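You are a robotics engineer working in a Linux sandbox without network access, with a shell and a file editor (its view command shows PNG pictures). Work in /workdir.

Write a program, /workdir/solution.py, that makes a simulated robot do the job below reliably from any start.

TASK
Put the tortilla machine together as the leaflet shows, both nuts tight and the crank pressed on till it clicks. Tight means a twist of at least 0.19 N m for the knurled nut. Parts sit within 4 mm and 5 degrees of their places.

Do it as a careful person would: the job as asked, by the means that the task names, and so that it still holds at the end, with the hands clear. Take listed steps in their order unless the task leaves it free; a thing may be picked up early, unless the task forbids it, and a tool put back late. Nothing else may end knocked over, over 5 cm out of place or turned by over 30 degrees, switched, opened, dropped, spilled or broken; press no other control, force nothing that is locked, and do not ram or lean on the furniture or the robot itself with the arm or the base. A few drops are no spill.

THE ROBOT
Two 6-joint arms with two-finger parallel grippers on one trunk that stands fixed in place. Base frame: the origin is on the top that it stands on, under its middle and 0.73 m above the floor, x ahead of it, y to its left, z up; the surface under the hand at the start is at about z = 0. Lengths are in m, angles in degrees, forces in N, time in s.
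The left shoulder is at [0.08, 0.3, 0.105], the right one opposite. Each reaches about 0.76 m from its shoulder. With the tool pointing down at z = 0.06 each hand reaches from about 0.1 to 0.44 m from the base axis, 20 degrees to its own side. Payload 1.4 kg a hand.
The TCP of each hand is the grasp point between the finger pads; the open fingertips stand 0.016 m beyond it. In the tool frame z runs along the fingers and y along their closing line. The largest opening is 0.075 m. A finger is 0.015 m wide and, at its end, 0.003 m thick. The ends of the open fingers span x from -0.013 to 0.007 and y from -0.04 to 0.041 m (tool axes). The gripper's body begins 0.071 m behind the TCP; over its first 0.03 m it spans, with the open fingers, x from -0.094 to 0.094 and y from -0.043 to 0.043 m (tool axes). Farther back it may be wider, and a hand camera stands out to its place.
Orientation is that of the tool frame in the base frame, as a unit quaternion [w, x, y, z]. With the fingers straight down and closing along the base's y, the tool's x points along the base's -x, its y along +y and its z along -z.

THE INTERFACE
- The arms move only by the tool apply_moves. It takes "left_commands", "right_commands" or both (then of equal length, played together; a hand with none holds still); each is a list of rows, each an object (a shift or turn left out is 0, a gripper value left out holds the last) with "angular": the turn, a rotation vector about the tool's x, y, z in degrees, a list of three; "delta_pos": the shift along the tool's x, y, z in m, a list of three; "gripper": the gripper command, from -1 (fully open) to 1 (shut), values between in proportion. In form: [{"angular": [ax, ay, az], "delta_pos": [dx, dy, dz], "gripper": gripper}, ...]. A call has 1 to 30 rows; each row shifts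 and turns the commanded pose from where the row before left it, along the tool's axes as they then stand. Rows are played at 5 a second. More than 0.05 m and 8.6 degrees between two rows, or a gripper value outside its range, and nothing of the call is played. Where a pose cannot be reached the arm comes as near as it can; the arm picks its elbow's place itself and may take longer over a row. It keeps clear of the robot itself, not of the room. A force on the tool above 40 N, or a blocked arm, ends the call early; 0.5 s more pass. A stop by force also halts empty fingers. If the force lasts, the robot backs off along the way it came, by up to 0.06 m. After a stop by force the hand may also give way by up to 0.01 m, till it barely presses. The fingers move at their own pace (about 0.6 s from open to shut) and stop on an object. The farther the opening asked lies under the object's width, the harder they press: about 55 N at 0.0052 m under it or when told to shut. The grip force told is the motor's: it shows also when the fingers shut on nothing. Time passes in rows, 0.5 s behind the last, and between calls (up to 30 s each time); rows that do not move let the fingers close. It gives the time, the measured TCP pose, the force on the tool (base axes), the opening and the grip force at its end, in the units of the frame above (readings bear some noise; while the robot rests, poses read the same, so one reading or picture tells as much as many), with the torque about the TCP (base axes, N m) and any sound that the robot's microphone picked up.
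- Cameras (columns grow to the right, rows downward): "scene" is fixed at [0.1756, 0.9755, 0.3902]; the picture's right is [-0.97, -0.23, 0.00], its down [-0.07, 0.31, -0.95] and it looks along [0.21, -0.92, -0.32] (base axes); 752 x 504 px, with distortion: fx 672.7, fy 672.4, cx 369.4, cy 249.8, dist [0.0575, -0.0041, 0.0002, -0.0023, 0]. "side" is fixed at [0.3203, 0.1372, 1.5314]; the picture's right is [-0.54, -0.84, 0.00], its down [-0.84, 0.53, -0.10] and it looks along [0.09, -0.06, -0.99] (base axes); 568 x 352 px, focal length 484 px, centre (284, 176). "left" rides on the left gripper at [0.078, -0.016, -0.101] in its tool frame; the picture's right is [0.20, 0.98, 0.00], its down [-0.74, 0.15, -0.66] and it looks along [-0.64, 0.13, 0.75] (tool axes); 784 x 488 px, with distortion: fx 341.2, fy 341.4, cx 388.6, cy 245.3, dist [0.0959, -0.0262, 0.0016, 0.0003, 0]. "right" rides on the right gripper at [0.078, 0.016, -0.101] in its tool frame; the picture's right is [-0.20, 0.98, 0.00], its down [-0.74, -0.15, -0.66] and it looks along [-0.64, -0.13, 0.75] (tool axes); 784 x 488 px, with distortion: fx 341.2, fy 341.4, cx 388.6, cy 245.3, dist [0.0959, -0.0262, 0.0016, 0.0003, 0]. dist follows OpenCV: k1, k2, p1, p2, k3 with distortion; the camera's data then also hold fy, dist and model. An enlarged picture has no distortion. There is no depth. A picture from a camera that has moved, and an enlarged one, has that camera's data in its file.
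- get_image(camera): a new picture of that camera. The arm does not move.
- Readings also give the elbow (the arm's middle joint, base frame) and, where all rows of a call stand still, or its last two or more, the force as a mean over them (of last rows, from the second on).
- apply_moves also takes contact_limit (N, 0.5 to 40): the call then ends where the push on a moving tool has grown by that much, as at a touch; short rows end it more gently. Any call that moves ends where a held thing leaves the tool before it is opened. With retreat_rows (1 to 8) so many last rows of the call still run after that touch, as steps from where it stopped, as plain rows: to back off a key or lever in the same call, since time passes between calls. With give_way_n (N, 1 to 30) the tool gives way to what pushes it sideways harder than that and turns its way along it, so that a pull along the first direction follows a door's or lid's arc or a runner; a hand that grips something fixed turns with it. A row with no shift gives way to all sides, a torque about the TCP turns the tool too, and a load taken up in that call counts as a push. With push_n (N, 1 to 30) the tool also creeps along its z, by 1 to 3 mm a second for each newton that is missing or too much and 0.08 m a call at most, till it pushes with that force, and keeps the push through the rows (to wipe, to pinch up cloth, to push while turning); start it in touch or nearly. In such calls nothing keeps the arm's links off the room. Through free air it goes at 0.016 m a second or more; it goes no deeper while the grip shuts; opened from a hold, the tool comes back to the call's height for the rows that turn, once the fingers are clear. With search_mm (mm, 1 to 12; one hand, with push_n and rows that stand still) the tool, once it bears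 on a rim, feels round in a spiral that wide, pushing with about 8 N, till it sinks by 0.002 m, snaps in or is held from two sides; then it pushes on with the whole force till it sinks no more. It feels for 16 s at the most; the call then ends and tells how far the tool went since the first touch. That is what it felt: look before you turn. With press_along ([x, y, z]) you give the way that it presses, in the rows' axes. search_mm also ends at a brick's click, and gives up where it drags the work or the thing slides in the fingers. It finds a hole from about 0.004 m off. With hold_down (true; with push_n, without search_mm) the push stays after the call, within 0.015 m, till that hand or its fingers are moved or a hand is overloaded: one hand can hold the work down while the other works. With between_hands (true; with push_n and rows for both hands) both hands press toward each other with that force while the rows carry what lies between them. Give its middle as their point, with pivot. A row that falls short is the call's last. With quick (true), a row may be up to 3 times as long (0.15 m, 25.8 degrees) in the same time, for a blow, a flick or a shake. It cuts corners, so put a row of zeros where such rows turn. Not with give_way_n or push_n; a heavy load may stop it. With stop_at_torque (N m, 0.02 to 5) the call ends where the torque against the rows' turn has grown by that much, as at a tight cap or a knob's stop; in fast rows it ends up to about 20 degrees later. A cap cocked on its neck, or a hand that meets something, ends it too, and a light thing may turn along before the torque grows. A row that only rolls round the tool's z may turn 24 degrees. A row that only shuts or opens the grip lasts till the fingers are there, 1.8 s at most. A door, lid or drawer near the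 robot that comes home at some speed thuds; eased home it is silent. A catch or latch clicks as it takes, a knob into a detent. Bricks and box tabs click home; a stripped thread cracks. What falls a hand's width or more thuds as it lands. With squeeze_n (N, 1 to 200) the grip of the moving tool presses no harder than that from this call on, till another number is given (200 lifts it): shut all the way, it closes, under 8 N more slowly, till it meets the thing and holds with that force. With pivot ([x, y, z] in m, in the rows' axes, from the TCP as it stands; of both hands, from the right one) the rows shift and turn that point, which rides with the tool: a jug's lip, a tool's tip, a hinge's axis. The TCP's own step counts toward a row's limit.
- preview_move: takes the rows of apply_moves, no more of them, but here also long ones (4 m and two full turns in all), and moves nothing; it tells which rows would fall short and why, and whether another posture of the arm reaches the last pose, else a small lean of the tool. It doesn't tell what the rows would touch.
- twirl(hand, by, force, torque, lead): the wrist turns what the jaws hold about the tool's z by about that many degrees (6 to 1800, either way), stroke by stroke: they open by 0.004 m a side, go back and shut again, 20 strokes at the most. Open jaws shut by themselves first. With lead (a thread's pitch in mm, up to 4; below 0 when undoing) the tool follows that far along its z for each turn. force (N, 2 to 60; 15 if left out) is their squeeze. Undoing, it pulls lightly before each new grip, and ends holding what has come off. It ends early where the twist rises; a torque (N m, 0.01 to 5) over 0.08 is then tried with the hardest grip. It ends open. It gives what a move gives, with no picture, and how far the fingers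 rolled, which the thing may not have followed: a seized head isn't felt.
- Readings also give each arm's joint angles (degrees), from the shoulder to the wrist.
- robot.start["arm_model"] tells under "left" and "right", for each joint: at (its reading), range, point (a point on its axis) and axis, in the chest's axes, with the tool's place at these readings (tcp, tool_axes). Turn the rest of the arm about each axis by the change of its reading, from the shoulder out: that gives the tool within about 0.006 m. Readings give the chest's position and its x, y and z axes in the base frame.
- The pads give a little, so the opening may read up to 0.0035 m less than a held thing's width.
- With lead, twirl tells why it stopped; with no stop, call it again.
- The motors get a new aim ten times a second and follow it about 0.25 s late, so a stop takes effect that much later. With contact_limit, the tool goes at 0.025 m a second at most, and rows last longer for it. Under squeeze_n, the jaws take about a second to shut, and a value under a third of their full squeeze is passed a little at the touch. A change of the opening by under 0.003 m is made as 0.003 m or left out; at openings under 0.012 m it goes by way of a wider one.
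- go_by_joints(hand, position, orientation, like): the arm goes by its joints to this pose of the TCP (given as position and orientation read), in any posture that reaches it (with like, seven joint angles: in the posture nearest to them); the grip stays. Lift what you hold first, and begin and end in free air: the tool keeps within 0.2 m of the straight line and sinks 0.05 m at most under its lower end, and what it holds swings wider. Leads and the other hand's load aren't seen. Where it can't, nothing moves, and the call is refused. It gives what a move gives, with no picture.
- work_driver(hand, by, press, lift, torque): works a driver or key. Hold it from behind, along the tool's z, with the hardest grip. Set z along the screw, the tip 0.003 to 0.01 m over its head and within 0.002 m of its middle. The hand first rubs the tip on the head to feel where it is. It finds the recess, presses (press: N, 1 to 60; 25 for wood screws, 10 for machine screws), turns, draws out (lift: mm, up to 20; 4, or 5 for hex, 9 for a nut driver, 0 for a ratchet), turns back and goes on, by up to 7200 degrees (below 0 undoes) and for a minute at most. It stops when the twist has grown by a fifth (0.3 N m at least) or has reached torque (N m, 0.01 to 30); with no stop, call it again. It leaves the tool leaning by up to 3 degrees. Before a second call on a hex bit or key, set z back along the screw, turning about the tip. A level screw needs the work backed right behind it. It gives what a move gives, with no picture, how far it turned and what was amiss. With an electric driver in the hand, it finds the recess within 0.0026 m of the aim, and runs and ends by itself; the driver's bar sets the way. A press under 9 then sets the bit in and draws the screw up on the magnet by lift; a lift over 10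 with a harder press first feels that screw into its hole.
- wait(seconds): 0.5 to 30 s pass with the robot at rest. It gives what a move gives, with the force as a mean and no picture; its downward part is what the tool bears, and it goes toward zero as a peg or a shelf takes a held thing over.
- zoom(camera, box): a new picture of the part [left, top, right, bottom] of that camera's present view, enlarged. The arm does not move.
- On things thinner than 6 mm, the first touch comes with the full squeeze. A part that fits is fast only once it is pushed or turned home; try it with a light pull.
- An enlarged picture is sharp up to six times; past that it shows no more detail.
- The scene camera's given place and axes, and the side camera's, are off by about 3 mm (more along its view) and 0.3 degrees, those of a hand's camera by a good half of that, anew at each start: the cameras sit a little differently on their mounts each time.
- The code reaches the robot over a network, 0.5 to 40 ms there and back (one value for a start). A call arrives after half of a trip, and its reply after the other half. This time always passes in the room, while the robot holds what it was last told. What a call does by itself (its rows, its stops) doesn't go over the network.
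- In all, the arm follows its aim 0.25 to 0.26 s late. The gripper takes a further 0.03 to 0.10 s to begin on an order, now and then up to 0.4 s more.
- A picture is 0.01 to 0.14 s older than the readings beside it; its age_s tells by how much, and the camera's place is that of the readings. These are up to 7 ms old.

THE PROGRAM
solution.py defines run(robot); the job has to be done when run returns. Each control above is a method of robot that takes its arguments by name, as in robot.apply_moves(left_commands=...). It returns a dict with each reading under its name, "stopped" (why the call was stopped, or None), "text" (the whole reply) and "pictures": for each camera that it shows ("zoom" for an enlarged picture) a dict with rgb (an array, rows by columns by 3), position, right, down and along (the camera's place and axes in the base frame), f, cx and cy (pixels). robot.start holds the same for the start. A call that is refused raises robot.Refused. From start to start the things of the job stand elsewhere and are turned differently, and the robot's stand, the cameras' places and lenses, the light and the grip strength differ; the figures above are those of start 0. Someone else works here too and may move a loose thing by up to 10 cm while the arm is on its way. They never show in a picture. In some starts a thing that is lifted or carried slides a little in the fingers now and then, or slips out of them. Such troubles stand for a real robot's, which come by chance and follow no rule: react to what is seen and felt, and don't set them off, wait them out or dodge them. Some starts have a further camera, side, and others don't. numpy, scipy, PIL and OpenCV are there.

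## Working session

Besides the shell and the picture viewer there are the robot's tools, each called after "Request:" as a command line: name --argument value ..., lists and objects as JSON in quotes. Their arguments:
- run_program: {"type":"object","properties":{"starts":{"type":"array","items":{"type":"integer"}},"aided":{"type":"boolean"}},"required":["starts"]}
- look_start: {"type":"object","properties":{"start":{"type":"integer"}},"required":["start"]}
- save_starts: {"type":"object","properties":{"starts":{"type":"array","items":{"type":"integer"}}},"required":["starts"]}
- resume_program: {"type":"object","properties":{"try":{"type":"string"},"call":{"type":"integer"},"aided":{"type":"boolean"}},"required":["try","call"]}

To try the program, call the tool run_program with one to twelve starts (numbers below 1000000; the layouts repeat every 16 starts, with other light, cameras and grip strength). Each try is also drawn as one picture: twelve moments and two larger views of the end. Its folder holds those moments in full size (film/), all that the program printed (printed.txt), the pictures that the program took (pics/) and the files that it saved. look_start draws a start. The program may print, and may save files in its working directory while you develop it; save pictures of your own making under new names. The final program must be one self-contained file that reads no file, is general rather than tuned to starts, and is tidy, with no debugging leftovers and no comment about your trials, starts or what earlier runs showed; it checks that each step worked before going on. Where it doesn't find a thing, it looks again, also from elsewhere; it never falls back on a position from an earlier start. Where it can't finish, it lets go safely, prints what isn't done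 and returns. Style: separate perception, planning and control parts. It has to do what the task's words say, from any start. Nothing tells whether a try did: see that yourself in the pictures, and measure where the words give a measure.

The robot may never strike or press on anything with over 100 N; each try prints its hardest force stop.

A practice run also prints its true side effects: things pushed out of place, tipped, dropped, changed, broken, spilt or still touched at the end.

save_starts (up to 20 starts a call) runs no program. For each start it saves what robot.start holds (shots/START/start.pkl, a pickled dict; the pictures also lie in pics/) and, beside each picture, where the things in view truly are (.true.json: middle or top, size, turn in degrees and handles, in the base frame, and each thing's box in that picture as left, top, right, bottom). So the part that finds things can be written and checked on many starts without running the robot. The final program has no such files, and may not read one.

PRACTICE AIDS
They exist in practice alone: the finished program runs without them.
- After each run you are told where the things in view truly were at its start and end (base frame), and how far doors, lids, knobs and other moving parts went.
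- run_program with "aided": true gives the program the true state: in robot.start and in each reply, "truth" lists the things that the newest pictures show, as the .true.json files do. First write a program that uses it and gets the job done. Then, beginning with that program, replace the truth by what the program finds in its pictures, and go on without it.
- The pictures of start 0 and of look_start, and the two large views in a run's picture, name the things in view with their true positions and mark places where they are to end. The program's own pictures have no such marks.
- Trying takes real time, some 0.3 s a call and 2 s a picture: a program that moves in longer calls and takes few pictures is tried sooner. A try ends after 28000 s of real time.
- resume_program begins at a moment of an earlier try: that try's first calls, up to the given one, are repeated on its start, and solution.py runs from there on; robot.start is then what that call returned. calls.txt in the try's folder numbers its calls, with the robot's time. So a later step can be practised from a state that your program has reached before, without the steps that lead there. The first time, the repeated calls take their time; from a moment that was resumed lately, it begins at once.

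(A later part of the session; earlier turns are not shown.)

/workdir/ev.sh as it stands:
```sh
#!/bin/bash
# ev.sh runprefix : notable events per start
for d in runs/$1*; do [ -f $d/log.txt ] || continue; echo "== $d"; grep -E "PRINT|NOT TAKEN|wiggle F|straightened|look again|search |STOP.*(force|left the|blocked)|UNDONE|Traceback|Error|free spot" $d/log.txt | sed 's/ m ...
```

Request:
run_program --starts '[125,803,806,807,808,809,810,812,813]' --aided true

```text
start 125: the program ran to its end; ended at 914 s after 501 calls; force stops 0; side effects: none; picture: runs/038_start125/film.png
truly, at the start (base frame, m): tortilla machine frame middle [0.325, 0.045, 0.062], turned -90.0 degrees; white roller middle [0.375, 0.353, 0.035], turned -180.0 degrees; blue roller middle [0.295, 0.364, 0.035], turned -180.0 degrees; bearing bar middle [0.44, 0.24, 0.022], turned -90.0 degrees; bearing bar middle [0.434, 0.314, 0.022], turned 1.0 degrees; gear guard middle [0.469, 0.385, 0.058], turned 0.0 degrees; dough hopper middle [0.483, -0.208, 0.034], turned -93.0 degrees; hopper lid middle [0.509, -0.354, 0.025], turned -99.0 degrees; tortilla slide middle [0.356, -0.193, 0.023], turned -93.0 degrees; knurled nut middle [0.488, 0.306, 0.016], turned 176.0 degrees; knurled nut middle [0.221, 0.301, 0.008], turned -158.0 degrees; machine crank middle [0.35, -0.351, 0.018], turned -3.0 degrees; parts board middle [0.38, 0.315, 0.02], turned -90.0 degrees; parts board middle [0.409, -0.272, 0.004], turned -93.0 degrees; tortilla machine leaflet middle [0.625, 0.3, 0.133], turned -90.0 degrees; glass cloth middle [0.665, -0.192, 0.151], its own corners [[0.763, -0.255, 0.049], [0.587, -0.117, 0.047], [0.576, -0.129, 0.05], [0.745, -0.27, 0.05]], 13% lying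 open
truly, at the end (base frame, m): tortilla machine frame middle [0.325, 0.045, 0.062], turned -90.0 degrees; white roller middle [0.349, 0.027, 0.08], turned 180.0 degrees; blue roller middle [0.302, 0.038, 0.08], turned -180.0 degrees; bearing bar middle [0.325, -0.036, 0.099], turned -90.0 degrees; bearing bar middle [0.325, 0.1, 0.099], turned -90.0 degrees; gear guard middle [0.324, 0.123, 0.062], turned -90.0 degrees; dough hopper middle [0.326, 0.032, 0.131], turned -90.0 degrees; hopper lid middle [0.325, 0.031, 0.168], turned -90.0 degrees; tortilla slide middle [0.321, 0.032, 0.027], turned -90.0 degrees; knurled nut middle [0.325, -0.035, 0.12], turned -15.0 degrees; knurled nut middle [0.325, 0.101, 0.12], turned 90.0 degrees; machine crank middle [0.348, -0.085, 0.054], turned 180.0 degrees; parts board middle [0.38, 0.315, 0.02], turned -90.0 degrees; parts board middle [0.409, -0.272, 0.004], turned -93.0 degrees; tortilla machine leaflet middle [0.625, 0.3, 0.133], turned -90.0 degrees; pot cloth middle [0.656, -0.434, 0.222], its own corners [[0.739, -0.352, 0.134], [0.563, -0.482, 0.12], [0.57, -0.512, 0.143], [0.751, -0.377, 0.127]], 14% lying open
truly, parts that move: second towel arm turns from 0 (shut) to 122 (open) degrees: 77 at the start, 77 to 77 on the way, 77 at the end; lowest towel arm turns from 0 (shut) to 122 (open) degrees: 42 at the start, 42 to 42 on the way, 42 at the end; top towel arm turns from 0 (shut) to 122 (open) degrees: 12 at the start, 12 to 12 on the way, 12 at the end

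start 803: the program ran to its end; ended at 974 s after 552 calls; force stops 0; side effects: none; picture: runs/038_start803/film.png
truly, at the start (base frame, m): tortilla machine frame middle [0.325, 0.095, 0.062], turned -90.0 degrees; white roller middle [0.379, 0.415, 0.035], turned -179.0 degrees; blue roller middle [0.299, 0.425, 0.035], turned -179.0 degrees; bearing bar middle [0.437, 0.335, 0.022], turned 5.0 degrees; bearing bar middle [0.447, 0.251, 0.022], turned -89.0 degrees; gear guard middle [0.473, 0.449, 0.058], turned 1.0 degrees; dough hopper middle [0.446, -0.174, 0.034], turned -87.0 degrees; hopper lid middle [0.472, -0.38, 0.025], turned -22.0 degrees; tortilla slide middle [0.319, -0.174, 0.023], turned -87.0 degrees; knurled nut middle [0.352, 0.262, 0.016], turned -89.0 degrees; knurled nut middle [0.296, 0.261, 0.016], turned -89.0 degrees; machine crank middle [0.33, -0.331, 0.018], turned 3.0 degrees; parts board middle [0.38, -0.246, 0.004], turned -87.0 degrees; parts board middle [0.385, 0.377, 0.02], turned -89.0 degrees; tortilla machine leaflet middle [0.625, 0.35, 0.133], turned -90.0 degrees; pot cloth middle [0.656, -0.384, 0.222], its own corners [[0.739, -0.302, 0.134], [0.563, -0.432, 0.12], [0.57, -0.462, 0.143], [0.751, -0.327, 0.127]], 14% lying open
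truly, at the end (base frame, m): tortilla machine frame middle [0.325, 0.095, 0.062], turned -90.0 degrees; white roller middle [0.349, 0.077, 0.08], turned 180.0 degrees; blue roller middle [0.301, 0.085, 0.08], turned -180.0 degrees; bearing bar middle [0.324, 0.014, 0.099], turned 90.0 degrees; bearing bar middle [0.325, 0.15, 0.099], turned -90.0 degrees; gear guard middle [0.325, 0.172, 0.061], turned -90.0 degrees; dough hopper middle [0.324, 0.082, 0.131], turned -90.0 degrees; hopper lid middle [0.324, 0.081, 0.167], turned 90.0 degrees; tortilla slide middle [0.321, 0.083, 0.027], turned -90.0 degrees; knurled nut middle [0.325, 0.015, 0.12], turned -12.0 degrees; knurled nut middle [0.325, 0.151, 0.12], turned -1.0 degrees; machine crank middle [0.347, -0.035, 0.054], turned 180.0 degrees; parts board middle [0.385, 0.377, 0.02], turned -89.0 degrees; parts board middle [0.38, -0.246, 0.004], turned -87.0 degrees; tortilla machine leaflet middle [0.625, 0.35, 0.133], turned -90.0 degrees; pot cloth middle [0.656, -0.384, 0.222], its own corners [[0.739, -0.302, 0.134], [0.563, -0.432, 0.12], [0.57, -0.462, 0.143], [0.751, -0.327, 0.127]], 14% lying open
truly, parts that move: second towel arm turns from 0 (shut) to 122 (open) degrees: 77 at the start, 77 to 77 on the way, 77 at the end; third towel arm turns from 0 (shut) to 122 (open) degrees: 117 at the start, 117 to 117 on the way, 117 at the end; lowest towel arm turns from 0 (shut) to 122 (open) degrees: 42 at the start, 42 to 42 on the way, 42 at the end

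start 806: the program ran to its end; ended at 1139 s after 630 calls; force stops 0; side effects: none; picture: runs/038_start806/film.png
truly, at the start (base frame, m): tortilla machine frame middle [0.325, -0.055, 0.062], turned -90.0 degrees; white roller middle [0.375, 0.253, 0.035], turned -180.0 degrees; blue roller middle [0.295, 0.264, 0.035], turned -180.0 degrees; bearing bar middle [0.44, 0.14, 0.022], turned -90.0 degrees; bearing bar middle [0.463, 0.06, 0.018], turned -37.0 degrees; gear guard middle [0.469, 0.285, 0.058], turned 0.0 degrees; dough hopper middle [0.509, -0.26, 0.033], turned 93.0 degrees; hopper lid middle [0.488, -0.516, 0.025], turned 171.0 degrees; tortilla slide middle [0.353, -0.321, 0.023], turned -82.0 degrees; knurled nut middle [0.428, 0.274, 0.016], turned 168.0 degrees; knurled nut middle [0.289, 0.1, 0.016], turned -90.0 degrees; machine crank middle [0.378, -0.478, 0.018], turned 8.0 degrees; parts board middle [0.38, 0.215, 0.02], turned -90.0 degrees; parts board middle [0.42, -0.388, 0.004], turned -82.0 degrees; tortilla machine leaflet middle [0.623, 0.184, 0.133], turned -90.0 degrees; glass cloth middle [0.665, -0.292, 0.151], its own corners [[0.763, -0.355, 0.049], [0.587, -0.217, 0.047], [0.576, -0.229, 0.05], [0.745, -0.37, 0.05]], 13% lying open
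truly, at the end (base frame, m): tortilla machine frame middle [0.325, -0.055, 0.062], turned -90.0 degrees; white roller middle [0.349, -0.072, 0.08], turned -180.0 degrees; blue roller middle [0.302, -0.063, 0.08], turned -180.0 degrees; bearing bar middle [0.325, -0.134, 0.099], turned -90.0 degrees; bearing bar middle [0.325, 0.002, 0.099], turned 90.0 degrees; gear guard middle [0.324, 0.022, 0.061], turned -90.0 degrees; dough hopper middle [0.326, -0.066, 0.131], turned 90.0 degrees; hopper lid middle [0.325, -0.067, 0.168], turned -90.0 degrees; tortilla slide middle [0.321, -0.068, 0.027], turned -90.0 degrees; knurled nut middle [0.325, -0.135, 0.12], turned 137.0 degrees; knurled nut middle [0.325, 0.001, 0.12], turned 83.0 degrees; machine crank middle [0.347, -0.185, 0.054], turned 180.0 degrees; parts board middle [0.42, -0.388, 0.004], turned -82.0 degrees; parts board middle [0.38, 0.215, 0.02], turned -90.0 degrees; second towel arm middle [0.657, -0.406, 0.28], turned to 77.0 degrees (shut 0.0, open 122.0); pot cloth middle [0.656, -0.534, 0.222], its own corners [[0.739, -0.452, 0.134], [0.563, -0.582, 0.12], [0.57, -0.612, 0.143], [0.751, -0.477, 0.127]], 14% lying open
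truly, parts that move: second towel arm turns from 0 (shut) to 122 (open) degrees: 77 at the start, 77 to 77 on the way, 77 at the end; lowest towel arm turns from 0 (shut) to 122 (open) degrees: 42 at the start, 42 to 42 on the way, 42 at the end

start 807: the program ran to its end; ended at 963 s after 487 calls; force stops 0; side effects: none; picture: runs/038_start807/film.png
truly, at the start (base frame, m): tortilla machine frame middle [0.325, 0.045, 0.062], turned -90.0 degrees; white roller middle [0.375, 0.353, 0.035], turned -180.0 degrees; blue roller middle [0.295, 0.364, 0.035], turned -180.0 degrees; bearing bar middle [0.44, 0.24, 0.022], turned -90.0 degrees; bearing bar middle [0.44, 0.188, 0.022], turned -90.0 degrees; gear guard middle [0.469, 0.385, 0.058], turned 0.0 degrees; dough hopper middle [0.474, -0.188, 0.034], turned -101.0 degrees; hopper lid middle [0.502, -0.361, 0.024], turned -110.0 degrees; tortilla slide middle [0.351, -0.158, 0.023], turned -101.0 degrees; knurled nut middle [0.464, 0.287, 0.016], turned -69.0 degrees; knurled nut middle [0.289, 0.2, 0.016], turned -90.0 degrees; machine crank middle [0.324, -0.314, 0.018], turned -11.0 degrees; parts board middle [0.38, 0.315, 0.02], turned -90.0 degrees; parts board middle [0.393, -0.242, 0.004], turned -101.0 degrees; tortilla machine leaflet middle [0.621, 0.288, 0.133], turned -90.0 degrees; glass cloth middle [0.665, -0.192, 0.151], its own corners [[0.763, -0.255, 0.049], [0.587, -0.117, 0.047], [0.576, -0.129, 0.05], [0.745, -0.27, 0.05]], 13% lying open
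truly, at the end (base frame, m): tortilla machine frame middle [0.325, 0.045, 0.062], turned -90.0 degrees; white roller middle [0.349, 0.026, 0.08], turned -180.0 degrees; blue roller middle [0.301, 0.038, 0.08], turned -180.0 degrees; bearing bar middle [0.325, -0.036, 0.099], turned -90.0 degrees; bearing bar middle [0.325, 0.1, 0.099], turned -90.0 degrees; gear guard middle [0.324, 0.123, 0.062], turned -90.0 degrees; dough hopper middle [0.324, 0.032, 0.131], turned -90.0 degrees; hopper lid middle [0.56, -0.434, 0.017], turned -116.0 degrees; tortilla slide middle [0.351, -0.158, 0.023], turned -101.0 degrees; knurled nut middle [0.325, -0.035, 0.12], turned 99.0 degrees; knurled nut middle [0.325, 0.101, 0.12], turned -85.0 degrees; machine crank middle [0.324, -0.314, 0.018], turned -11.0 degrees; parts board middle [0.38, 0.315, 0.02], turned -90.0 degrees; parts board middle [0.393, -0.242, 0.004], turned -101.0 degrees; tortilla machine leaflet middle [0.621, 0.288, 0.133], turned -90.0 degrees; pot cloth middle [0.656, -0.434, 0.222], its own corners [[0.739, -0.352, 0.134], [0.563, -0.482, 0.12], [0.57, -0.512, 0.143], [0.751, -0.377, 0.127]], 14% lying open
truly, parts that move: second towel arm turns from 0 (shut) to 122 (open) degrees: 77 at the start, 77 to 77 on the way, 77 at the end; third towel arm turns from 0 (shut) to 122 (open) degrees: 117 at the start, 117 to 117 on the way, 117 at the end; lowest towel arm turns from 0 (shut) to 122 (open) degrees: 42 at the start, 42 to 42 on the way, 42 at the end
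lid: the lid is not where it was
lid: the lid cannot be gripped where it seems to lie
lid: the lid cannot be gripped where it seems to lie
lid: the lid cannot be gripped where it seems to lie
lid: the lid cannot be gripped where it seems to lie
lid: the lid cannot be gripped where it seems to lie
lid: the lid cannot be gripped where it seems to lie
lid: the lid cannot be gripped where it seems to lie

start 808: the program ran to its end; ended at 1506 s after 826 calls; force stops 0; side effects: none; picture: runs/038_start808/film.png
truly, at the start (base frame, m): tortilla machine frame middle [0.325, 0.045, 0.062], turned -90.0 degrees; white roller middle [0.375, 0.353, 0.035], turned -180.0 degrees; blue roller middle [0.295, 0.364, 0.035], turned -180.0 degrees; bearing bar middle [0.44, 0.24, 0.022], turned -90.0 degrees; bearing bar middle [0.44, 0.188, 0.022], turned -90.0 degrees; gear guard middle [0.469, 0.385, 0.058], turned 0.0 degrees; dough hopper middle [0.475, -0.177, 0.034], turned -95.0 degrees; hopper lid middle [0.506, -0.371, 0.025], turned -35.0 degrees; tortilla slide middle [0.349, -0.159, 0.023], turned -95.0 degrees; knurled nut middle [0.345, 0.2, 0.016], turned -90.0 degrees; knurled nut middle [0.289, 0.2, 0.016], turned -90.0 degrees; machine crank middle [0.338, -0.316, 0.018], turned -5.0 degrees; parts board middle [0.38, 0.315, 0.02], turned -90.0 degrees; parts board middle [0.399, -0.239, 0.004], turned -95.0 degrees; tortilla machine leaflet middle [0.625, 0.3, 0.133], turned -90.0 degrees; glass cloth middle [0.665, -0.192, 0.151], its own corners [[0.763, -0.255, 0.049], [0.587, -0.117, 0.047], [0.576, -0.129, 0.05], [0.745, -0.27, 0.05]], 13% lying open
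truly, at the end (base frame, m): tortilla machine frame middle [0.325, 0.045, 0.062], turned -90.0 degrees; white roller middle [0.349, 0.028, 0.08], turned 180.0 degrees; blue roller middle [0.302, 0.038, 0.08], turned 180.0 degrees; bearing bar middle [0.325, -0.036, 0.099], turned -89.0 degrees; bearing bar middle [0.325, 0.101, 0.099], turned -90.0 degrees; gear guard middle [0.326, 0.123, 0.062], turned -90.0 degrees; dough hopper middle [0.326, 0.032, 0.131], turned -90.0 degrees; hopper lid middle [0.325, 0.032, 0.168], turned -90.0 degrees; tortilla slide middle [0.321, 0.032, 0.027], turned -90.0 degrees; knurled nut middle [0.325, -0.035, 0.12], turned -148.0 degrees; knurled nut middle [0.325, 0.101, 0.12], turned -88.0 degrees; machine crank middle [0.349, -0.085, 0.054], turned 179.0 degrees; parts board middle [0.381, 0.314, 0.02], turned -90.0 degrees; parts board middle [0.399, -0.239, 0.004], turned -95.0 degrees; tortilla machine leaflet middle [0.625, 0.3, 0.133], turned -90.0 degrees; pot cloth middle [0.656, -0.434, 0.222], its own corners [[0.739, -0.352, 0.134], [0.563, -0.482, 0.12], [0.57, -0.512, 0.143], [0.751, -0.377, 0.127]], 14% lying open
truly, parts that move: second towel arm turns from 0 (shut) to 122 (open) degrees: 77 at the start, 77 to 77 on the way, 77 at the end; third towel arm turns from 0 (shut) to 122 (open) degrees: 117 at the start, 117 to 117 on the way, 117 at the end; lowest towel arm turns from 0 (shut) to 122 (open) degrees: 42 at the start, 42 to 42 on the way, 42 at the end; top towel arm turns from 0 (shut) to 122 (open) degrees: 12 at the start, 12 to 12 on the way, 12 at the end

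start 809: the program ran to its end; ended at 967 s after 523 calls; force stops 0; side effects: none; picture: runs/038_start809/film.png
truly, at the start (base frame, m): tortilla machine frame middle [0.325, 0.045, 0.062], turned -90.0 degrees; white roller middle [0.375, 0.353, 0.035], turned -180.0 degrees; blue roller middle [0.295, 0.364, 0.035], turned -180.0 degrees; bearing bar middle [0.427, 0.308, 0.022], turned -1.0 degrees; bearing bar middle [0.44, 0.188, 0.022], turned -90.0 degrees; gear guard middle [0.469, 0.385, 0.058], turned 0.0 degrees; dough hopper middle [0.471, -0.13, 0.033], turned 92.0 degrees; hopper lid middle [0.497, -0.362, 0.025], turned 48.0 degrees; tortilla slide middle [0.332, -0.172, 0.023], turned -92.0 degrees; knurled nut middle [0.469, 0.279, 0.016], turned 105.0 degrees; knurled nut middle [0.289, 0.2, 0.016], turned -90.0 degrees; machine crank middle [0.329, -0.33, 0.018], turned -2.0 degrees; parts board middle [0.38, 0.315, 0.02], turned -90.0 degrees; parts board middle [0.386, -0.249, 0.004], turned -92.0 degrees; tortilla machine leaflet middle [0.621, 0.279, 0.133], turned -91.0 degrees; glass cloth middle [0.665, -0.192, 0.151], its own corners [[0.763, -0.255, 0.049], [0.587, -0.117, 0.047], [0.576, -0.129, 0.05], [0.745, -0.27, 0.05]], 13% lying open
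truly, at the end (base frame, m): tortilla machine frame middle [0.325, 0.045, 0.062], turned -90.0 degrees; white roller middle [0.349, 0.027, 0.08], turned 180.0 degrees; blue roller middle [0.301, 0.037, 0.08], turned -180.0 degrees; bearing bar middle [0.324, 0.1, 0.099], turned 90.0 degrees; bearing bar middle [0.325, -0.035, 0.099], turned -90.0 degrees; gear guard middle [0.325, 0.123, 0.062], turned -90.0 degrees; dough hopper middle [0.324, 0.032, 0.131], turned 91.0 degrees; hopper lid middle [0.323, 0.033, 0.168], turned 91.0 degrees; tortilla slide middle [0.321, 0.032, 0.027], turned -90.0 degrees; knurled nut middle [0.325, 0.101, 0.12], turned -94.0 degrees; knurled nut middle [0.325, -0.035, 0.12], turned -109.0 degrees; machine crank middle [0.348, -0.085, 0.054], turned 179.0 degrees; parts board middle [0.38, 0.315, 0.02], turned -90.0 degrees; parts board middle [0.386, -0.249, 0.004], turned -92.0 degrees; tortilla machine leaflet middle [0.621, 0.279, 0.133], turned -91.0 degrees; pot cloth middle [0.656, -0.434, 0.222], its own corners [[0.739, -0.352, 0.134], [0.563, -0.482, 0.12], [0.57, -0.512, 0.143], [0.751, -0.377, 0.127]], 14% lying open
truly, parts that move: second towel arm turns from 0 (shut) to 122 (open) degrees: 77 at the start, 77 to 77 on the way, 77 at the end; lowest towel arm turns from 0 (shut) to 122 (open) degrees: 42 at the start, 42 to 42 on the way, 42 at the end

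start 810: the program ran to its end; ended at 1038 s after 571 calls; force stops 0; side effects: none; picture: runs/038_start810/film.png
truly, at the start (base frame, m): tortilla machine frame middle [0.325, 0.045, 0.062], turned -90.0 degrees; white roller middle [0.375, 0.353, 0.035], turned -180.0 degrees; blue roller middle [0.295, 0.364, 0.035], turned -180.0 degrees; bearing bar middle [0.44, 0.24, 0.022], turned -90.0 degrees; bearing bar middle [0.44, 0.188, 0.022], turned -90.0 degrees; gear guard middle [0.469, 0.385, 0.058], turned 0.0 degrees; dough hopper middle [0.475, -0.2, 0.034], turned -101.0 degrees; hopper lid middle [0.488, -0.421, 0.025], turned 137.0 degrees; tortilla slide middle [0.351, -0.17, 0.023], turned -101.0 degrees; knurled nut middle [0.456, 0.287, 0.016], turned 112.0 degrees; knurled nut middle [0.157, 0.163, 0.008], turned -97.0 degrees; machine crank middle [0.325, -0.325, 0.018], turned -11.0 degrees; parts board middle [0.38, 0.315, 0.02], turned -90.0 degrees; parts board middle [0.393, -0.254, 0.004], turned -101.0 degrees; tortilla machine leaflet middle [0.618, 0.294, 0.133], turned -90.0 degrees; glass cloth middle [0.665, -0.192, 0.151], its own corners [[0.763, -0.255, 0.049], [0.587, -0.117, 0.047], [0.576, -0.129, 0.05], [0.745, -0.27, 0.05]], 13% lying open
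truly, at the end (base frame, m): tortilla machine frame middle [0.325, 0.045, 0.062], turned -90.0 degrees; white roller middle [0.349, 0.028, 0.08], turned 180.0 degrees; blue roller middle [0.301, 0.036, 0.08], turned -180.0 degrees; bearing bar middle [0.325, -0.036, 0.099], turned -90.0 degrees; bearing bar middle [0.325, 0.101, 0.099], turned -90.0 degrees; gear guard middle [0.325, 0.123, 0.062], turned -90.0 degrees; dough hopper middle [0.325, 0.032, 0.131], turned -90.0 degrees; hopper lid middle [0.324, 0.033, 0.168], turned -90.0 degrees; tortilla slide middle [0.321, 0.032, 0.027], turned -90.0 degrees; knurled nut middle [0.325, 0.101, 0.12], turned -95.0 degrees; knurled nut middle [0.325, -0.035, 0.12], turned 13.0 degrees; machine crank middle [0.347, -0.085, 0.054], turned 180.0 degrees; parts board middle [0.38, 0.315, 0.02], turned -90.0 degrees; parts board middle [0.393, -0.254, 0.004], turned -100.0 degrees; tortilla machine leaflet middle [0.618, 0.294, 0.133], turned -90.0 degrees; pot cloth middle [0.656, -0.434, 0.222], its own corners [[0.739, -0.352, 0.134], [0.563, -0.482, 0.12], [0.57, -0.512, 0.143], [0.751, -0.377, 0.127]], 14% lying open
truly, parts that move: second towel arm turns from 0 (shut) to 122 (open) degrees: 77 at the start, 77 to 77 on the way, 77 at the end; lowest towel arm turns from 0 (shut) to 122 (open) degrees: 42 at the start, 42 to 42 on the way, 42 at the end; third towel arm turns from 0 (shut) to 122 (open) degrees: 117 at the start, 117 to 117 on the way, 117 at the end
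nut: the nut is not where it was
slide: the slide is not yet at its stop

start 812: the program ran to its end; ended at 953 s after 552 calls; force stops 0; side effects: none; picture: runs/038_start812/film.png
truly, at the start (base frame, m): tortilla machine frame middle [0.325, 0.145, 0.062], turned -90.0 degrees; white roller middle [0.375, 0.453, 0.035], turned -180.0 degrees; blue roller middle [0.295, 0.464, 0.035], turned -180.0 degrees; bearing bar middle [0.44, 0.34, 0.022], turned -90.0 degrees; bearing bar middle [0.44, 0.288, 0.022], turned -90.0 degrees; gear guard middle [0.469, 0.485, 0.058], turned 0.0 degrees; dough hopper middle [0.476, -0.136, 0.034], turned -92.0 degrees; hopper lid middle [0.438, -0.308, 0.025], turned -96.0 degrees; tortilla slide middle [0.349, -0.125, 0.023], turned -92.0 degrees; knurled nut middle [0.427, 0.387, 0.016], turned 108.0 degrees; knurled nut middle [0.289, 0.3, 0.016], turned -90.0 degrees; machine crank middle [0.348, -0.284, 0.018], turned -2.0 degrees; parts board middle [0.404, -0.202, 0.004], turned -92.0 degrees; parts board middle [0.38, 0.415, 0.02], turned -90.0 degrees; tortilla machine leaflet middle [0.623, 0.414, 0.133], turned -89.0 degrees; pot cloth middle [0.656, -0.334, 0.222], its own corners [[0.739, -0.252, 0.134], [0.563, -0.382, 0.12], [0.57, -0.412, 0.143], [0.751, -0.277, 0.127]], 14% lying open
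truly, at the end (base frame, m): tortilla machine frame middle [0.325, 0.145, 0.062], turned -90.0 degrees; white roller middle [0.349, 0.126, 0.08], turned 180.0 degrees; blue roller middle [0.301, 0.138, 0.08], turned -180.0 degrees; bearing bar middle [0.325, 0.2, 0.099], turned -90.0 degrees; bearing bar middle [0.324, 0.064, 0.099], turned -90.0 degrees; gear guard middle [0.325, 0.224, 0.062], turned -90.0 degrees; dough hopper middle [0.325, 0.131, 0.131], turned -90.0 degrees; hopper lid middle [0.324, 0.13, 0.168], turned -90.0 degrees; tortilla slide middle [0.321, 0.132, 0.027], turned -90.0 degrees; knurled nut middle [0.325, 0.201, 0.12], turned -99.0 degrees; machine crank middle [0.347, 0.013, 0.054], turned 180.0 degrees; parts board middle [0.38, 0.415, 0.02], turned -90.0 degrees; parts board middle [0.404, -0.202, 0.004], turned -92.0 degrees; tortilla machine leaflet middle [0.623, 0.414, 0.133], turned -89.0 degrees; pot cloth middle [0.656, -0.334, 0.222], its own corners [[0.739, -0.252, 0.134], [0.563, -0.382, 0.12], [0.57, -0.412, 0.143], [0.751, -0.277, 0.127]], 14% lying open
truly, parts that move: second towel arm turns from 0 (shut) to 122 (open) degrees: 77 at the start, 77 to 77 on the way, 77 at the end; third towel arm turns from 0 (shut) to 122 (open) degrees: 117 at the start, 117 to 117 on the way, 117 at the end; lowest towel arm turns from 0 (shut) to 122 (open) degrees: 42 at the start, 42 to 42 on the way, 42 at the end

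start 813: the program ran to its end; ended at 976 s after 546 calls; force stops 0; side effects: none; picture: runs/038_start813/film.png
truly, at the start (base frame, m): tortilla machine frame middle [0.325, 0.045, 0.062], turned -90.0 degrees; white roller middle [0.375, 0.353, 0.035], turned -180.0 degrees; blue roller middle [0.295, 0.364, 0.035], turned -180.0 degrees; bearing bar middle [0.44, 0.24, 0.022], turned -90.0 degrees; bearing bar middle [0.434, 0.314, 0.022], turned 1.0 degrees; gear guard middle [0.469, 0.385, 0.058], turned 0.0 degrees; dough hopper middle [0.483, -0.208, 0.034], turned -93.0 degrees; hopper lid middle [0.509, -0.354, 0.025], turned -99.0 degrees; tortilla slide middle [0.356, -0.193, 0.023], turned -93.0 degrees; knurled nut middle [0.488, 0.306, 0.016], turned 176.0 degrees; knurled nut middle [0.221, 0.301, 0.008], turned -158.0 degrees; machine crank middle [0.35, -0.351, 0.018], turned -3.0 degrees; parts board middle [0.38, 0.315, 0.02], turned -90.0 degrees; parts board middle [0.409, -0.272, 0.004], turned -93.0 degrees; tortilla machine leaflet middle [0.625, 0.3, 0.133], turned -90.0 degrees; glass cloth middle [0.665, -0.192, 0.151], its own corners [[0.763, -0.255, 0.049], [0.587, -0.117, 0.047], [0.576, -0.129, 0.05], [0.745, -0.27, 0.05]], 13% lying open
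truly, at the end (base frame, m): tortilla machine frame middle [0.325, 0.045, 0.062], turned -90.0 degrees; white roller middle [0.349, 0.027, 0.08], turned 180.0 degrees; blue roller middle [0.302, 0.038, 0.08], turned 180.0 degrees; bearing bar middle [0.325, 0.1, 0.099], turned -90.0 degrees; bearing bar middle [0.325, -0.036, 0.099], turned -90.0 degrees; gear guard middle [0.325, 0.123, 0.062], turned -90.0 degrees; dough hopper middle [0.324, 0.033, 0.131], turned -90.0 degrees; hopper lid middle [0.324, 0.033, 0.168], turned -90.0 degrees; tortilla slide middle [0.321, 0.032, 0.027], turned -90.0 degrees; knurled nut middle [0.325, 0.101, 0.12], turned -7.0 degrees; knurled nut middle [0.325, -0.035, 0.12], turned 31.0 degrees; machine crank middle [0.348, -0.085, 0.054], turned 179.0 degrees; parts board middle [0.38, 0.315, 0.02], turned -90.0 degrees; parts board middle [0.409, -0.272, 0.004], turned -93.0 degrees; tortilla machine leaflet middle [0.625, 0.3, 0.133], turned -90.0 degrees; pot cloth middle [0.656, -0.434, 0.222], its own corners [[0.739, -0.352, 0.134], [0.563, -0.482, 0.12], [0.57, -0.512, 0.143], [0.751, -0.377, 0.127]], 14% lying open
truly, parts that move: second towel arm turns from 0 (shut) to 122 (open) degrees: 77 at the start, 77 to 77 on the way, 77 at the end; lowest towel arm turns from 0 (shut) to 122 (open) degrees: 42 at the start, 42 to 42 on the way, 42 at the end
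```

```bash
cd /workdir; cp -r src src_038; ./ev.sh 038; for d in runs/038_*; do echo == $d; grep -E "nudge|misfit|straighten|PROBE|slacken" $d/log.txt | cut -c1-200; done
```

```text
== runs/038_start125
[501] UNDONE [];
== runs/038_start803
[552] UNDONE [];
== runs/038_start806
[385] straightened (-0.4 -67.8 86.1|0.0 0.0 0.0);[630] UNDONE [];
== runs/038_start807
[401]  look r lid m0.06 NOT TAKEN;[401] PRINT lid: the lid is not where it was;[401] search [ 488. -368.    8.] ['lid'];[407] look again lid;[413] PRINT lid: the lid cannot be gripped where it seems to lie;[413] search [ 550. -441.   -2.] ['lid'];[419] look again lid;[425] PRINT lid: the lid cannot be gripped where it seems to lie;[425] search [ 549. -442.   -1.] ['lid'];[431] look again lid;[437] PRINT lid: the lid cannot be gripped where it seems to lie;[437] search [ 549. -443.   -2.] ['lid'];[443] look again lid;[449] PRINT lid: the lid cannot be gripped where it seems to lie;[449] search [ 549. -442.   -1.] ['lid'];[455] look again lid;[461] PRINT lid: the lid cannot be gripped where it seems to lie;[461] search [ 548. -443.   -1.] ['lid'];[467] look again lid;[473] PRINT lid: the lid cannot be gripped where it seems to lie;[473] search [ 549. -443.   -2.] ['lid'];[479] look again lid;[485] PRINT lid: the lid cannot be gripped where it seems to lie;[487] UNDONE ['lid', 'slide', 'crank'];
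== runs/038_start808
[176]  wiggle False;[285] straightened (0.1 67.4 86.1|0.0 0.0 0.0);[362] straightened (-0.1 67.4 86.1|0.0 0.0 0.0);[530] straightened (-0.8 -68.5 86.1|0.0 0.0 0.0);[594] straightened (-0.5 -68.4 86.1|0.0 0.0 0.0);[826] UNDONE [];
== runs/038_start809
[523] UNDONE [];
== runs/038_start810
[256]  look r nut m0.00 NOT TAKEN;[256] PRINT nut: the nut is not where it was;[256] search [152. 167.  -0.] ['nut'];[515] PRINT slide: the slide is not yet at its stop;[571] UNDONE [];
== runs/038_start812
[424]  look l lid m0.29 NOT TAKEN;[540] STOP apply_moves stopped in row 2 (right hand): the arm was blocked;[552] UNDONE [];
== runs/038_start813
[546] UNDONE [];
== runs/038_start125
[128 214s]  nudge from (0.1 -68.0 87.5|-0.3 -0.3 -0.3)
[130 216s]  nudged to (-1.0 -69.8 88.5|0.2 0.0 0.0) [ 0.  0. -1.]
[155 251s]  nudge from (-0.5 67.1 87.0|-0.2 0.1 0.3)
[157 253s]  nudged to (0.7 66.7 87.8|0.0 -0.1 0.3) [ 0.  1. -1.]
[239 442s]  misfit 0.29
[310 616s]  misfit 0.49
== runs/038_start803
[123 202s]  nudge from (0.0 -68.6 86.2|0.1 -0.1 -180.0)
[125 205s]  nudged to (-0.8 -69.4 86.0|0.0 0.4 -180.0) [ 1. -1. -0.]
[151 238s]  nudge from (-0.2 67.2 87.5|-1.6 0.2 -0.2)
[153 240s]  nudged to (-1.1 66.6 87.6|1.0 0.3 0.1) [-2.  2. -2.]
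[232 413s]  misfit 0.24
[236 422s] PROBE start left (-1.0, 0.12)
[241 429s] PROBE 0.19 True hand turned 7.8 tz 0.02 0.0 nut (-1.0, 0.12) (-1.0, 0.12)
[246 436s] PROBE 0.25 True hand turned 8.0 tz -0.03 0.0 nut (-1.0, 0.12) (-1.0, 0.12)
[251 442s] PROBE 0.32 True hand turned 8.1 tz -0.06 -0.06 nut (-1.0, 0.12) (-1.0, 0.12)
[327 622s]  misfit 0.59
[331 631s] PROBE start left (-6.0, 0.12)
[336 640s] PROBE 0.19 True hand turned 14.3 tz 0.01 -0.07 nut (-6.0, 0.12) (-6.0, 0.12)
[341 649s] PROBE 0.25 True hand turned 14.8 tz -0.02 -0.01 nut (-6.0, 0.12) (-7.0, 0.12)
[346 660s] PROBE 0.32 True hand turned 21.2 tz -0.02 -0.01 nut (-6.0, 0.12) (-12.0, 0.12)
== runs/038_start806
[129 211s]  nudge from (-0.2 -68.9 86.3|-0.2 -0.2 0.3)
[131 213s]  nudged to (0.5 -68.8 89.8|0.0 -0.0 0.1) [ 0. -2.  1.]
[158 252s]  nudge from (0.4 69.0 87.0|1.0 0.4 179.9)
[160 255s]  nudged to (-0.3 67.7 86.9|0.7 -0.2 179.8) [ 2. -2.  1.]
[243 452s]  misfit 0.40
[247 461s] PROBE start left (84.0, 0.12)
[252 466s] PROBE 0.19 True hand turned 0.5 tz 0.09 0.01 nut (84.0, 0.12) (83.0, 0.12)
[257 471s] PROBE 0.25 True hand turned 0.4 tz 0.03 -0.05 nut (83.0, 0.12) (83.0, 0.12)
[262 476s] PROBE 0.32 True hand turned 0.3 tz 0.07 -0.02 nut (83.0, 0.12) (83.0, 0.12)
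[341 665s]  misfit 1.07
[349 687s] slackened
[349 687s] straighten from (-0.4 -69.1 86.7|-0.4 0.1 0.2) to 0.3
[385 736s] straightened (-0.4 -67.8 86.1|0.0 0.0 0.0)
[405 779s]  misfit 0.61
[408 786s] PROBE start right (138.0, 0.12)
[413 793s] PROBE 0.19 True hand turned 11.2 tz -0.03 -0.05 nut (138.0, 0.12) (138.0, 0.12)
[418 801s] PROBE 0.25 True hand turned 11.7 tz -0.05 0.0 nut (138.0, 0.12) (138.0, 0.12)
[423 810s] PROBE 0.32 True hand turned 12.6 tz -0.06 -0.01 nut (138.0, 0.12) (137.0, 0.12)
== runs/038_start807
[119 194s]  nudge from (0.0 -67.9 87.2|0.1 0.0 -0.1)
[121 197s]  nudged to (0.3 -69.5 87.2|-0.0 0.0 0.3) [-0. -0.  1.]
[148 231s]  nudge from (-0.4 68.2 86.7|-0.0 0.1 0.4)
[150 234s]  nudged to (0.4 67.3 86.8|0.5 0.0 0.4) [ 1. -1. -0.]
[227 407s]  misfit 0.35
[231 415s] PROBE start left (-84.0, 0.12)
[236 420s] PROBE 0.19 True hand turned 0.5 tz 0.06 -0.05 nut (-84.0, 0.12) (-84.0, 0.12)
[241 424s] PROBE 0.25 True hand turned 0.2 tz 0.02 0.0 nut (-84.0, 0.12) (-85.0, 0.12)
[246 430s] PROBE 0.32 True hand turned 2.5 tz 0.03 -0.05 nut (-85.0, 0.12) (-85.0, 0.12)
[324 618s]  misfit 0.51
[328 628s] PROBE start right (100.0, 0.12)
[333 634s] PROBE 0.19 True hand turned 9.8 tz 0.0 -0.01 nut (100.0, 0.12) (100.0, 0.12)
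[338 642s] PROBE 0.25 True hand turned 11.1 tz -0.09 -0.03 nut (100.0, 0.12) (100.0, 0.12)
[343 650s] PROBE 0.32 True hand turned 11.9 tz -0.04 -0.03 nut (100.0, 0.12) (99.0, 0.12)
== runs/038_start808
[119 197s]  nudge from (-0.7 -69.4 86.7|-0.4 0.2 -0.2)
[121 199s]  nudged to (-0.2 -69.7 87.0|-0.0 0.3 -0.3) [ 0.  1. -1.]
[148 235s]  nudge from (-0.5 68.2 87.8|-0.1 0.1 0.1)
[150 237s]  nudged to (0.1 66.3 88.0|0.1 0.2 0.1) [-1.  1. -1.]
[241 438s]  misfit 0.27
[249 460s] slackened
[249 460s] straighten from (0.1 66.8 86.8|0.1 -0.2 0.4) to -0.7
[285 513s] straightened (0.1 67.4 86.1|0.0 0.0 0.0)
[318 577s]  misfit 0.26
[326 599s] slackened
[326 599s] straighten from (-0.1 67.6 86.6|0.0 -0.0 -0.4) to -0.7
[362 650s] straightened (-0.1 67.4 86.1|0.0 0.0 0.0)
[386 693s]  misfit 0.20
[390 703s] PROBE start left (-86.0, 0.12)
[395 707s] PROBE 0.19 True hand turned 0.4 tz 0.03 0.05 nut (-86.0, 0.12) (-86.0, 0.12)
[400 713s] PROBE 0.25 True hand turned 1.1 tz 0.05 -0.03 nut (-86.0, 0.12) (-86.0, 0.12)
[405 726s] PROBE 0.32 False hand turned 28.8 tz 0.07 0.08 nut (-86.0, 0.12) (-88.0, 0.12)
[486 921s]  misfit 0.28
[494 942s] slackened
[494 942s] straighten from (-0.8 -68.9 86.6|-0.4 0.2 -0.1) to -0.4
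[530 993s] straightened (-0.8 -68.5 86.1|0.0 0.0 0.0)
[550 1042s]  misfit 0.55
[558 1063s] slackened
[558 1063s] straighten from (-0.5 -69.0 86.3|-0.1 0.0 0.3) to -0.3
[594 1115s] straightened (-0.5 -68.4 86.1|0.0 0.0 0.0)
[614 1164s]  misfit 0.80
[617 1172s] PROBE start right (-147.0, 0.12)
[622 1176s] PROBE 0.19 True hand turned 0.5 tz 0.02 -0.02 nut (-147.0, 0.12) (-147.0, 0.12)
[627 1181s] PROBE 0.25 True hand turned 0.8 tz 0.08 -0.09 nut (-147.0, 0.12) (-147.0, 0.12)
[632 1193s] PROBE 0.32 True hand turned 26.1 tz -0.03 -0.03 nut (-147.0, 0.12) (-148.0, 0.12)
== runs/038_start809
[120 203s]  nudge from (-1.0 -66.7 87.5|-0.1 0.0 -0.1)
[122 206s]  nudged to (-0.4 -68.6 87.8|0.2 -0.2 -0.1) [ 0.  0. -0.]
[147 242s]  nudge from (0.0 68.0 86.2|0.1 -0.1 -179.9)
[149 244s]  nudged to (-1.1 66.9 87.3|-0.1 1.1 -180.0) [ 3. -2. -0.]
[222 427s]  misfit 0.38
[226 437s] PROBE start left (-94.0, 0.12)
[231 444s] PROBE 0.19 True hand turned 8.3 tz -0.02 -0.04 nut (-94.0, 0.12) (-94.0, 0.12)
[236 453s] PROBE 0.25 True hand turned 8.4 tz -0.03 -0.03 nut (-94.0, 0.12) (-94.0, 0.12)
[241 462s] PROBE 0.32 True hand turned 9.2 tz -0.07 -0.01 nut (-94.0, 0.12) (-94.0, 0.12)
[318 647s]  misfit 0.73
[322 656s] PROBE start right (-106.0, 0.12)
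[327 661s] PROBE 0.19 True hand turned 1.0 tz 0.11 -0.05 nut (-107.0, 0.12) (-108.0, 0.12)
[332 666s] PROBE 0.25 True hand turned 0.4 tz 0.03 0.01 nut (-108.0, 0.12) (-108.0, 0.12)
[337 671s] PROBE 0.32 True hand turned 0.7 tz 0.04 -0.02 nut (-108.0, 0.12) (-109.0, 0.12)
== runs/038_start810
[125 204s]  nudge from (0.3 -68.9 85.8|-0.2 0.1 0.2)
[127 206s]  nudged to (-0.4 -70.6 87.2|0.1 -0.3 -0.0) [ 0.  0. -2.]
[157 245s]  nudge from (-1.0 68.1 88.2|-0.6 0.0 -0.0)
[159 247s]  nudged to (-1.4 66.6 88.7|-0.6 -0.2 -0.1) [ 4. -4.  3.]
[231 412s]  misfit 0.10
[235 422s] PROBE start left (-95.0, 0.12)
[240 428s] PROBE 0.19 True hand turned 3.1 tz -0.06 0.05 nut (-95.0, 0.12) (-95.0, 0.12)
[245 434s] PROBE 0.25 True hand turned 3.6 tz -0.09 0.01 nut (-95.0, 0.12) (-95.0, 0.12)
[250 440s] PROBE 0.32 True hand turned 4.3 tz -0.05 0.01 nut (-95.0, 0.12) (-95.0, 0.12)
[341 672s]  misfit 0.30
[345 682s] PROBE start right (13.0, 0.12)
[350 688s] PROBE 0.19 True hand turned 9.2 tz -0.02 0.02 nut (13.0, 0.12) (13.0, 0.12)
[355 695s] PROBE 0.25 True hand turned 9.4 tz -0.07 0.02 nut (13.0, 0.12) (13.0, 0.12)
[360 702s] PROBE 0.32 True hand turned 10.4 tz -0.09 0.04 nut (13.0, 0.12) (13.0, 0.12)
== runs/038_start812
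[120 192s]  nudge from (0.1 -67.9 89.3|-0.3 -0.2 0.0)
[122 194s]  nudged to (-0.3 -69.0 87.1|0.6 -0.0 0.1) [-1.  0. -2.]
[150 228s]  nudge from (0.4 67.5 88.4|-0.2 -0.0 -0.4)
[152 231s]  nudged to (0.3 67.2 87.7|0.3 0.1 0.2) [-0.  1. -0.]
[225 404s]  misfit 0.22
[229 414s] PROBE start left (-98.0, 0.12)
[234 418s] PROBE 0.19 True hand turned 0.2 tz 0.09 0.0 nut (-98.0, 0.12) (-98.0, 0.12)
[239 423s] PROBE 0.25 True hand turned 0.5 tz 0.05 0.0 nut (-98.0, 0.12) (-98.0, 0.12)
[244 429s] PROBE 0.32 True hand turned 0.8 tz 0.04 -0.01 nut (-98.0, 0.12) (-99.0, 0.12)
[320 599s]  misfit 0.25
[324 608s] PROBE start left (-64.0, 0.12)
[329 615s] PROBE 0.19 True hand turned 8.0 tz -0.03 0.0 nut (-64.0, 0.12) (-64.0, 0.12)
[334 621s] PROBE 0.25 True hand turned 8.2 tz -0.01 -0.01 nut (-64.0, 0.12) (-64.0, 0.12)
[339 629s] PROBE 0.32 True hand turned 9.3 tz -0.04 -0.01 nut (-64.0, 0.12) (-64.0, 0.12)
== runs/038_start813
[116 196s]  nudge from (-0.1 -67.6 86.5|-0.3 -0.3 0.1)
[118 199s]  nudged to (0.7 -69.7 87.6|0.0 0.1 0.2) [ 0. -2. -0.]
[150 241s]  nudge from (0.5 68.1 86.6|-0.1 -0.2 0.0)
[152 244s]  nudged to (-0.1 66.8 86.4|-0.0 -0.1 -0.0) [-1.  1. -1.]
[224 418s]  misfit 0.26
[228 427s] PROBE start left (-7.0, 0.12)
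[233 434s] PROBE 0.19 True hand turned 5.8 tz -0.05 -0.02 nut (-6.0, 0.12) (-7.0, 0.12)
[238 440s] PROBE 0.25 True hand turned 6.1 tz -0.05 -0.08 nut (-6.0, 0.12) (-7.0, 0.12)
[243 447s] PROBE 0.32 True hand turned 6.3 tz -0.01 -0.03 nut (-6.0, 0.12) (-7.0, 0.12)
[322 636s]  misfit 0.42
[325 643s] PROBE start right (33.0, 0.12)
[330 647s] PROBE 0.19 True hand turned 0.6 tz 0.02 -0.08 nut (33.0, 0.12) (33.0, 0.12)
[335 651s] PROBE 0.25 True hand turned 0.3 tz 0.06 -0.06 nut (33.0, 0.12) (32.0, 0.12)
[340 656s] PROBE 0.32 True hand turned 1.0 tz 0.05 0.04 nut (32.0, 0.12) (31.0, 0.12)
```

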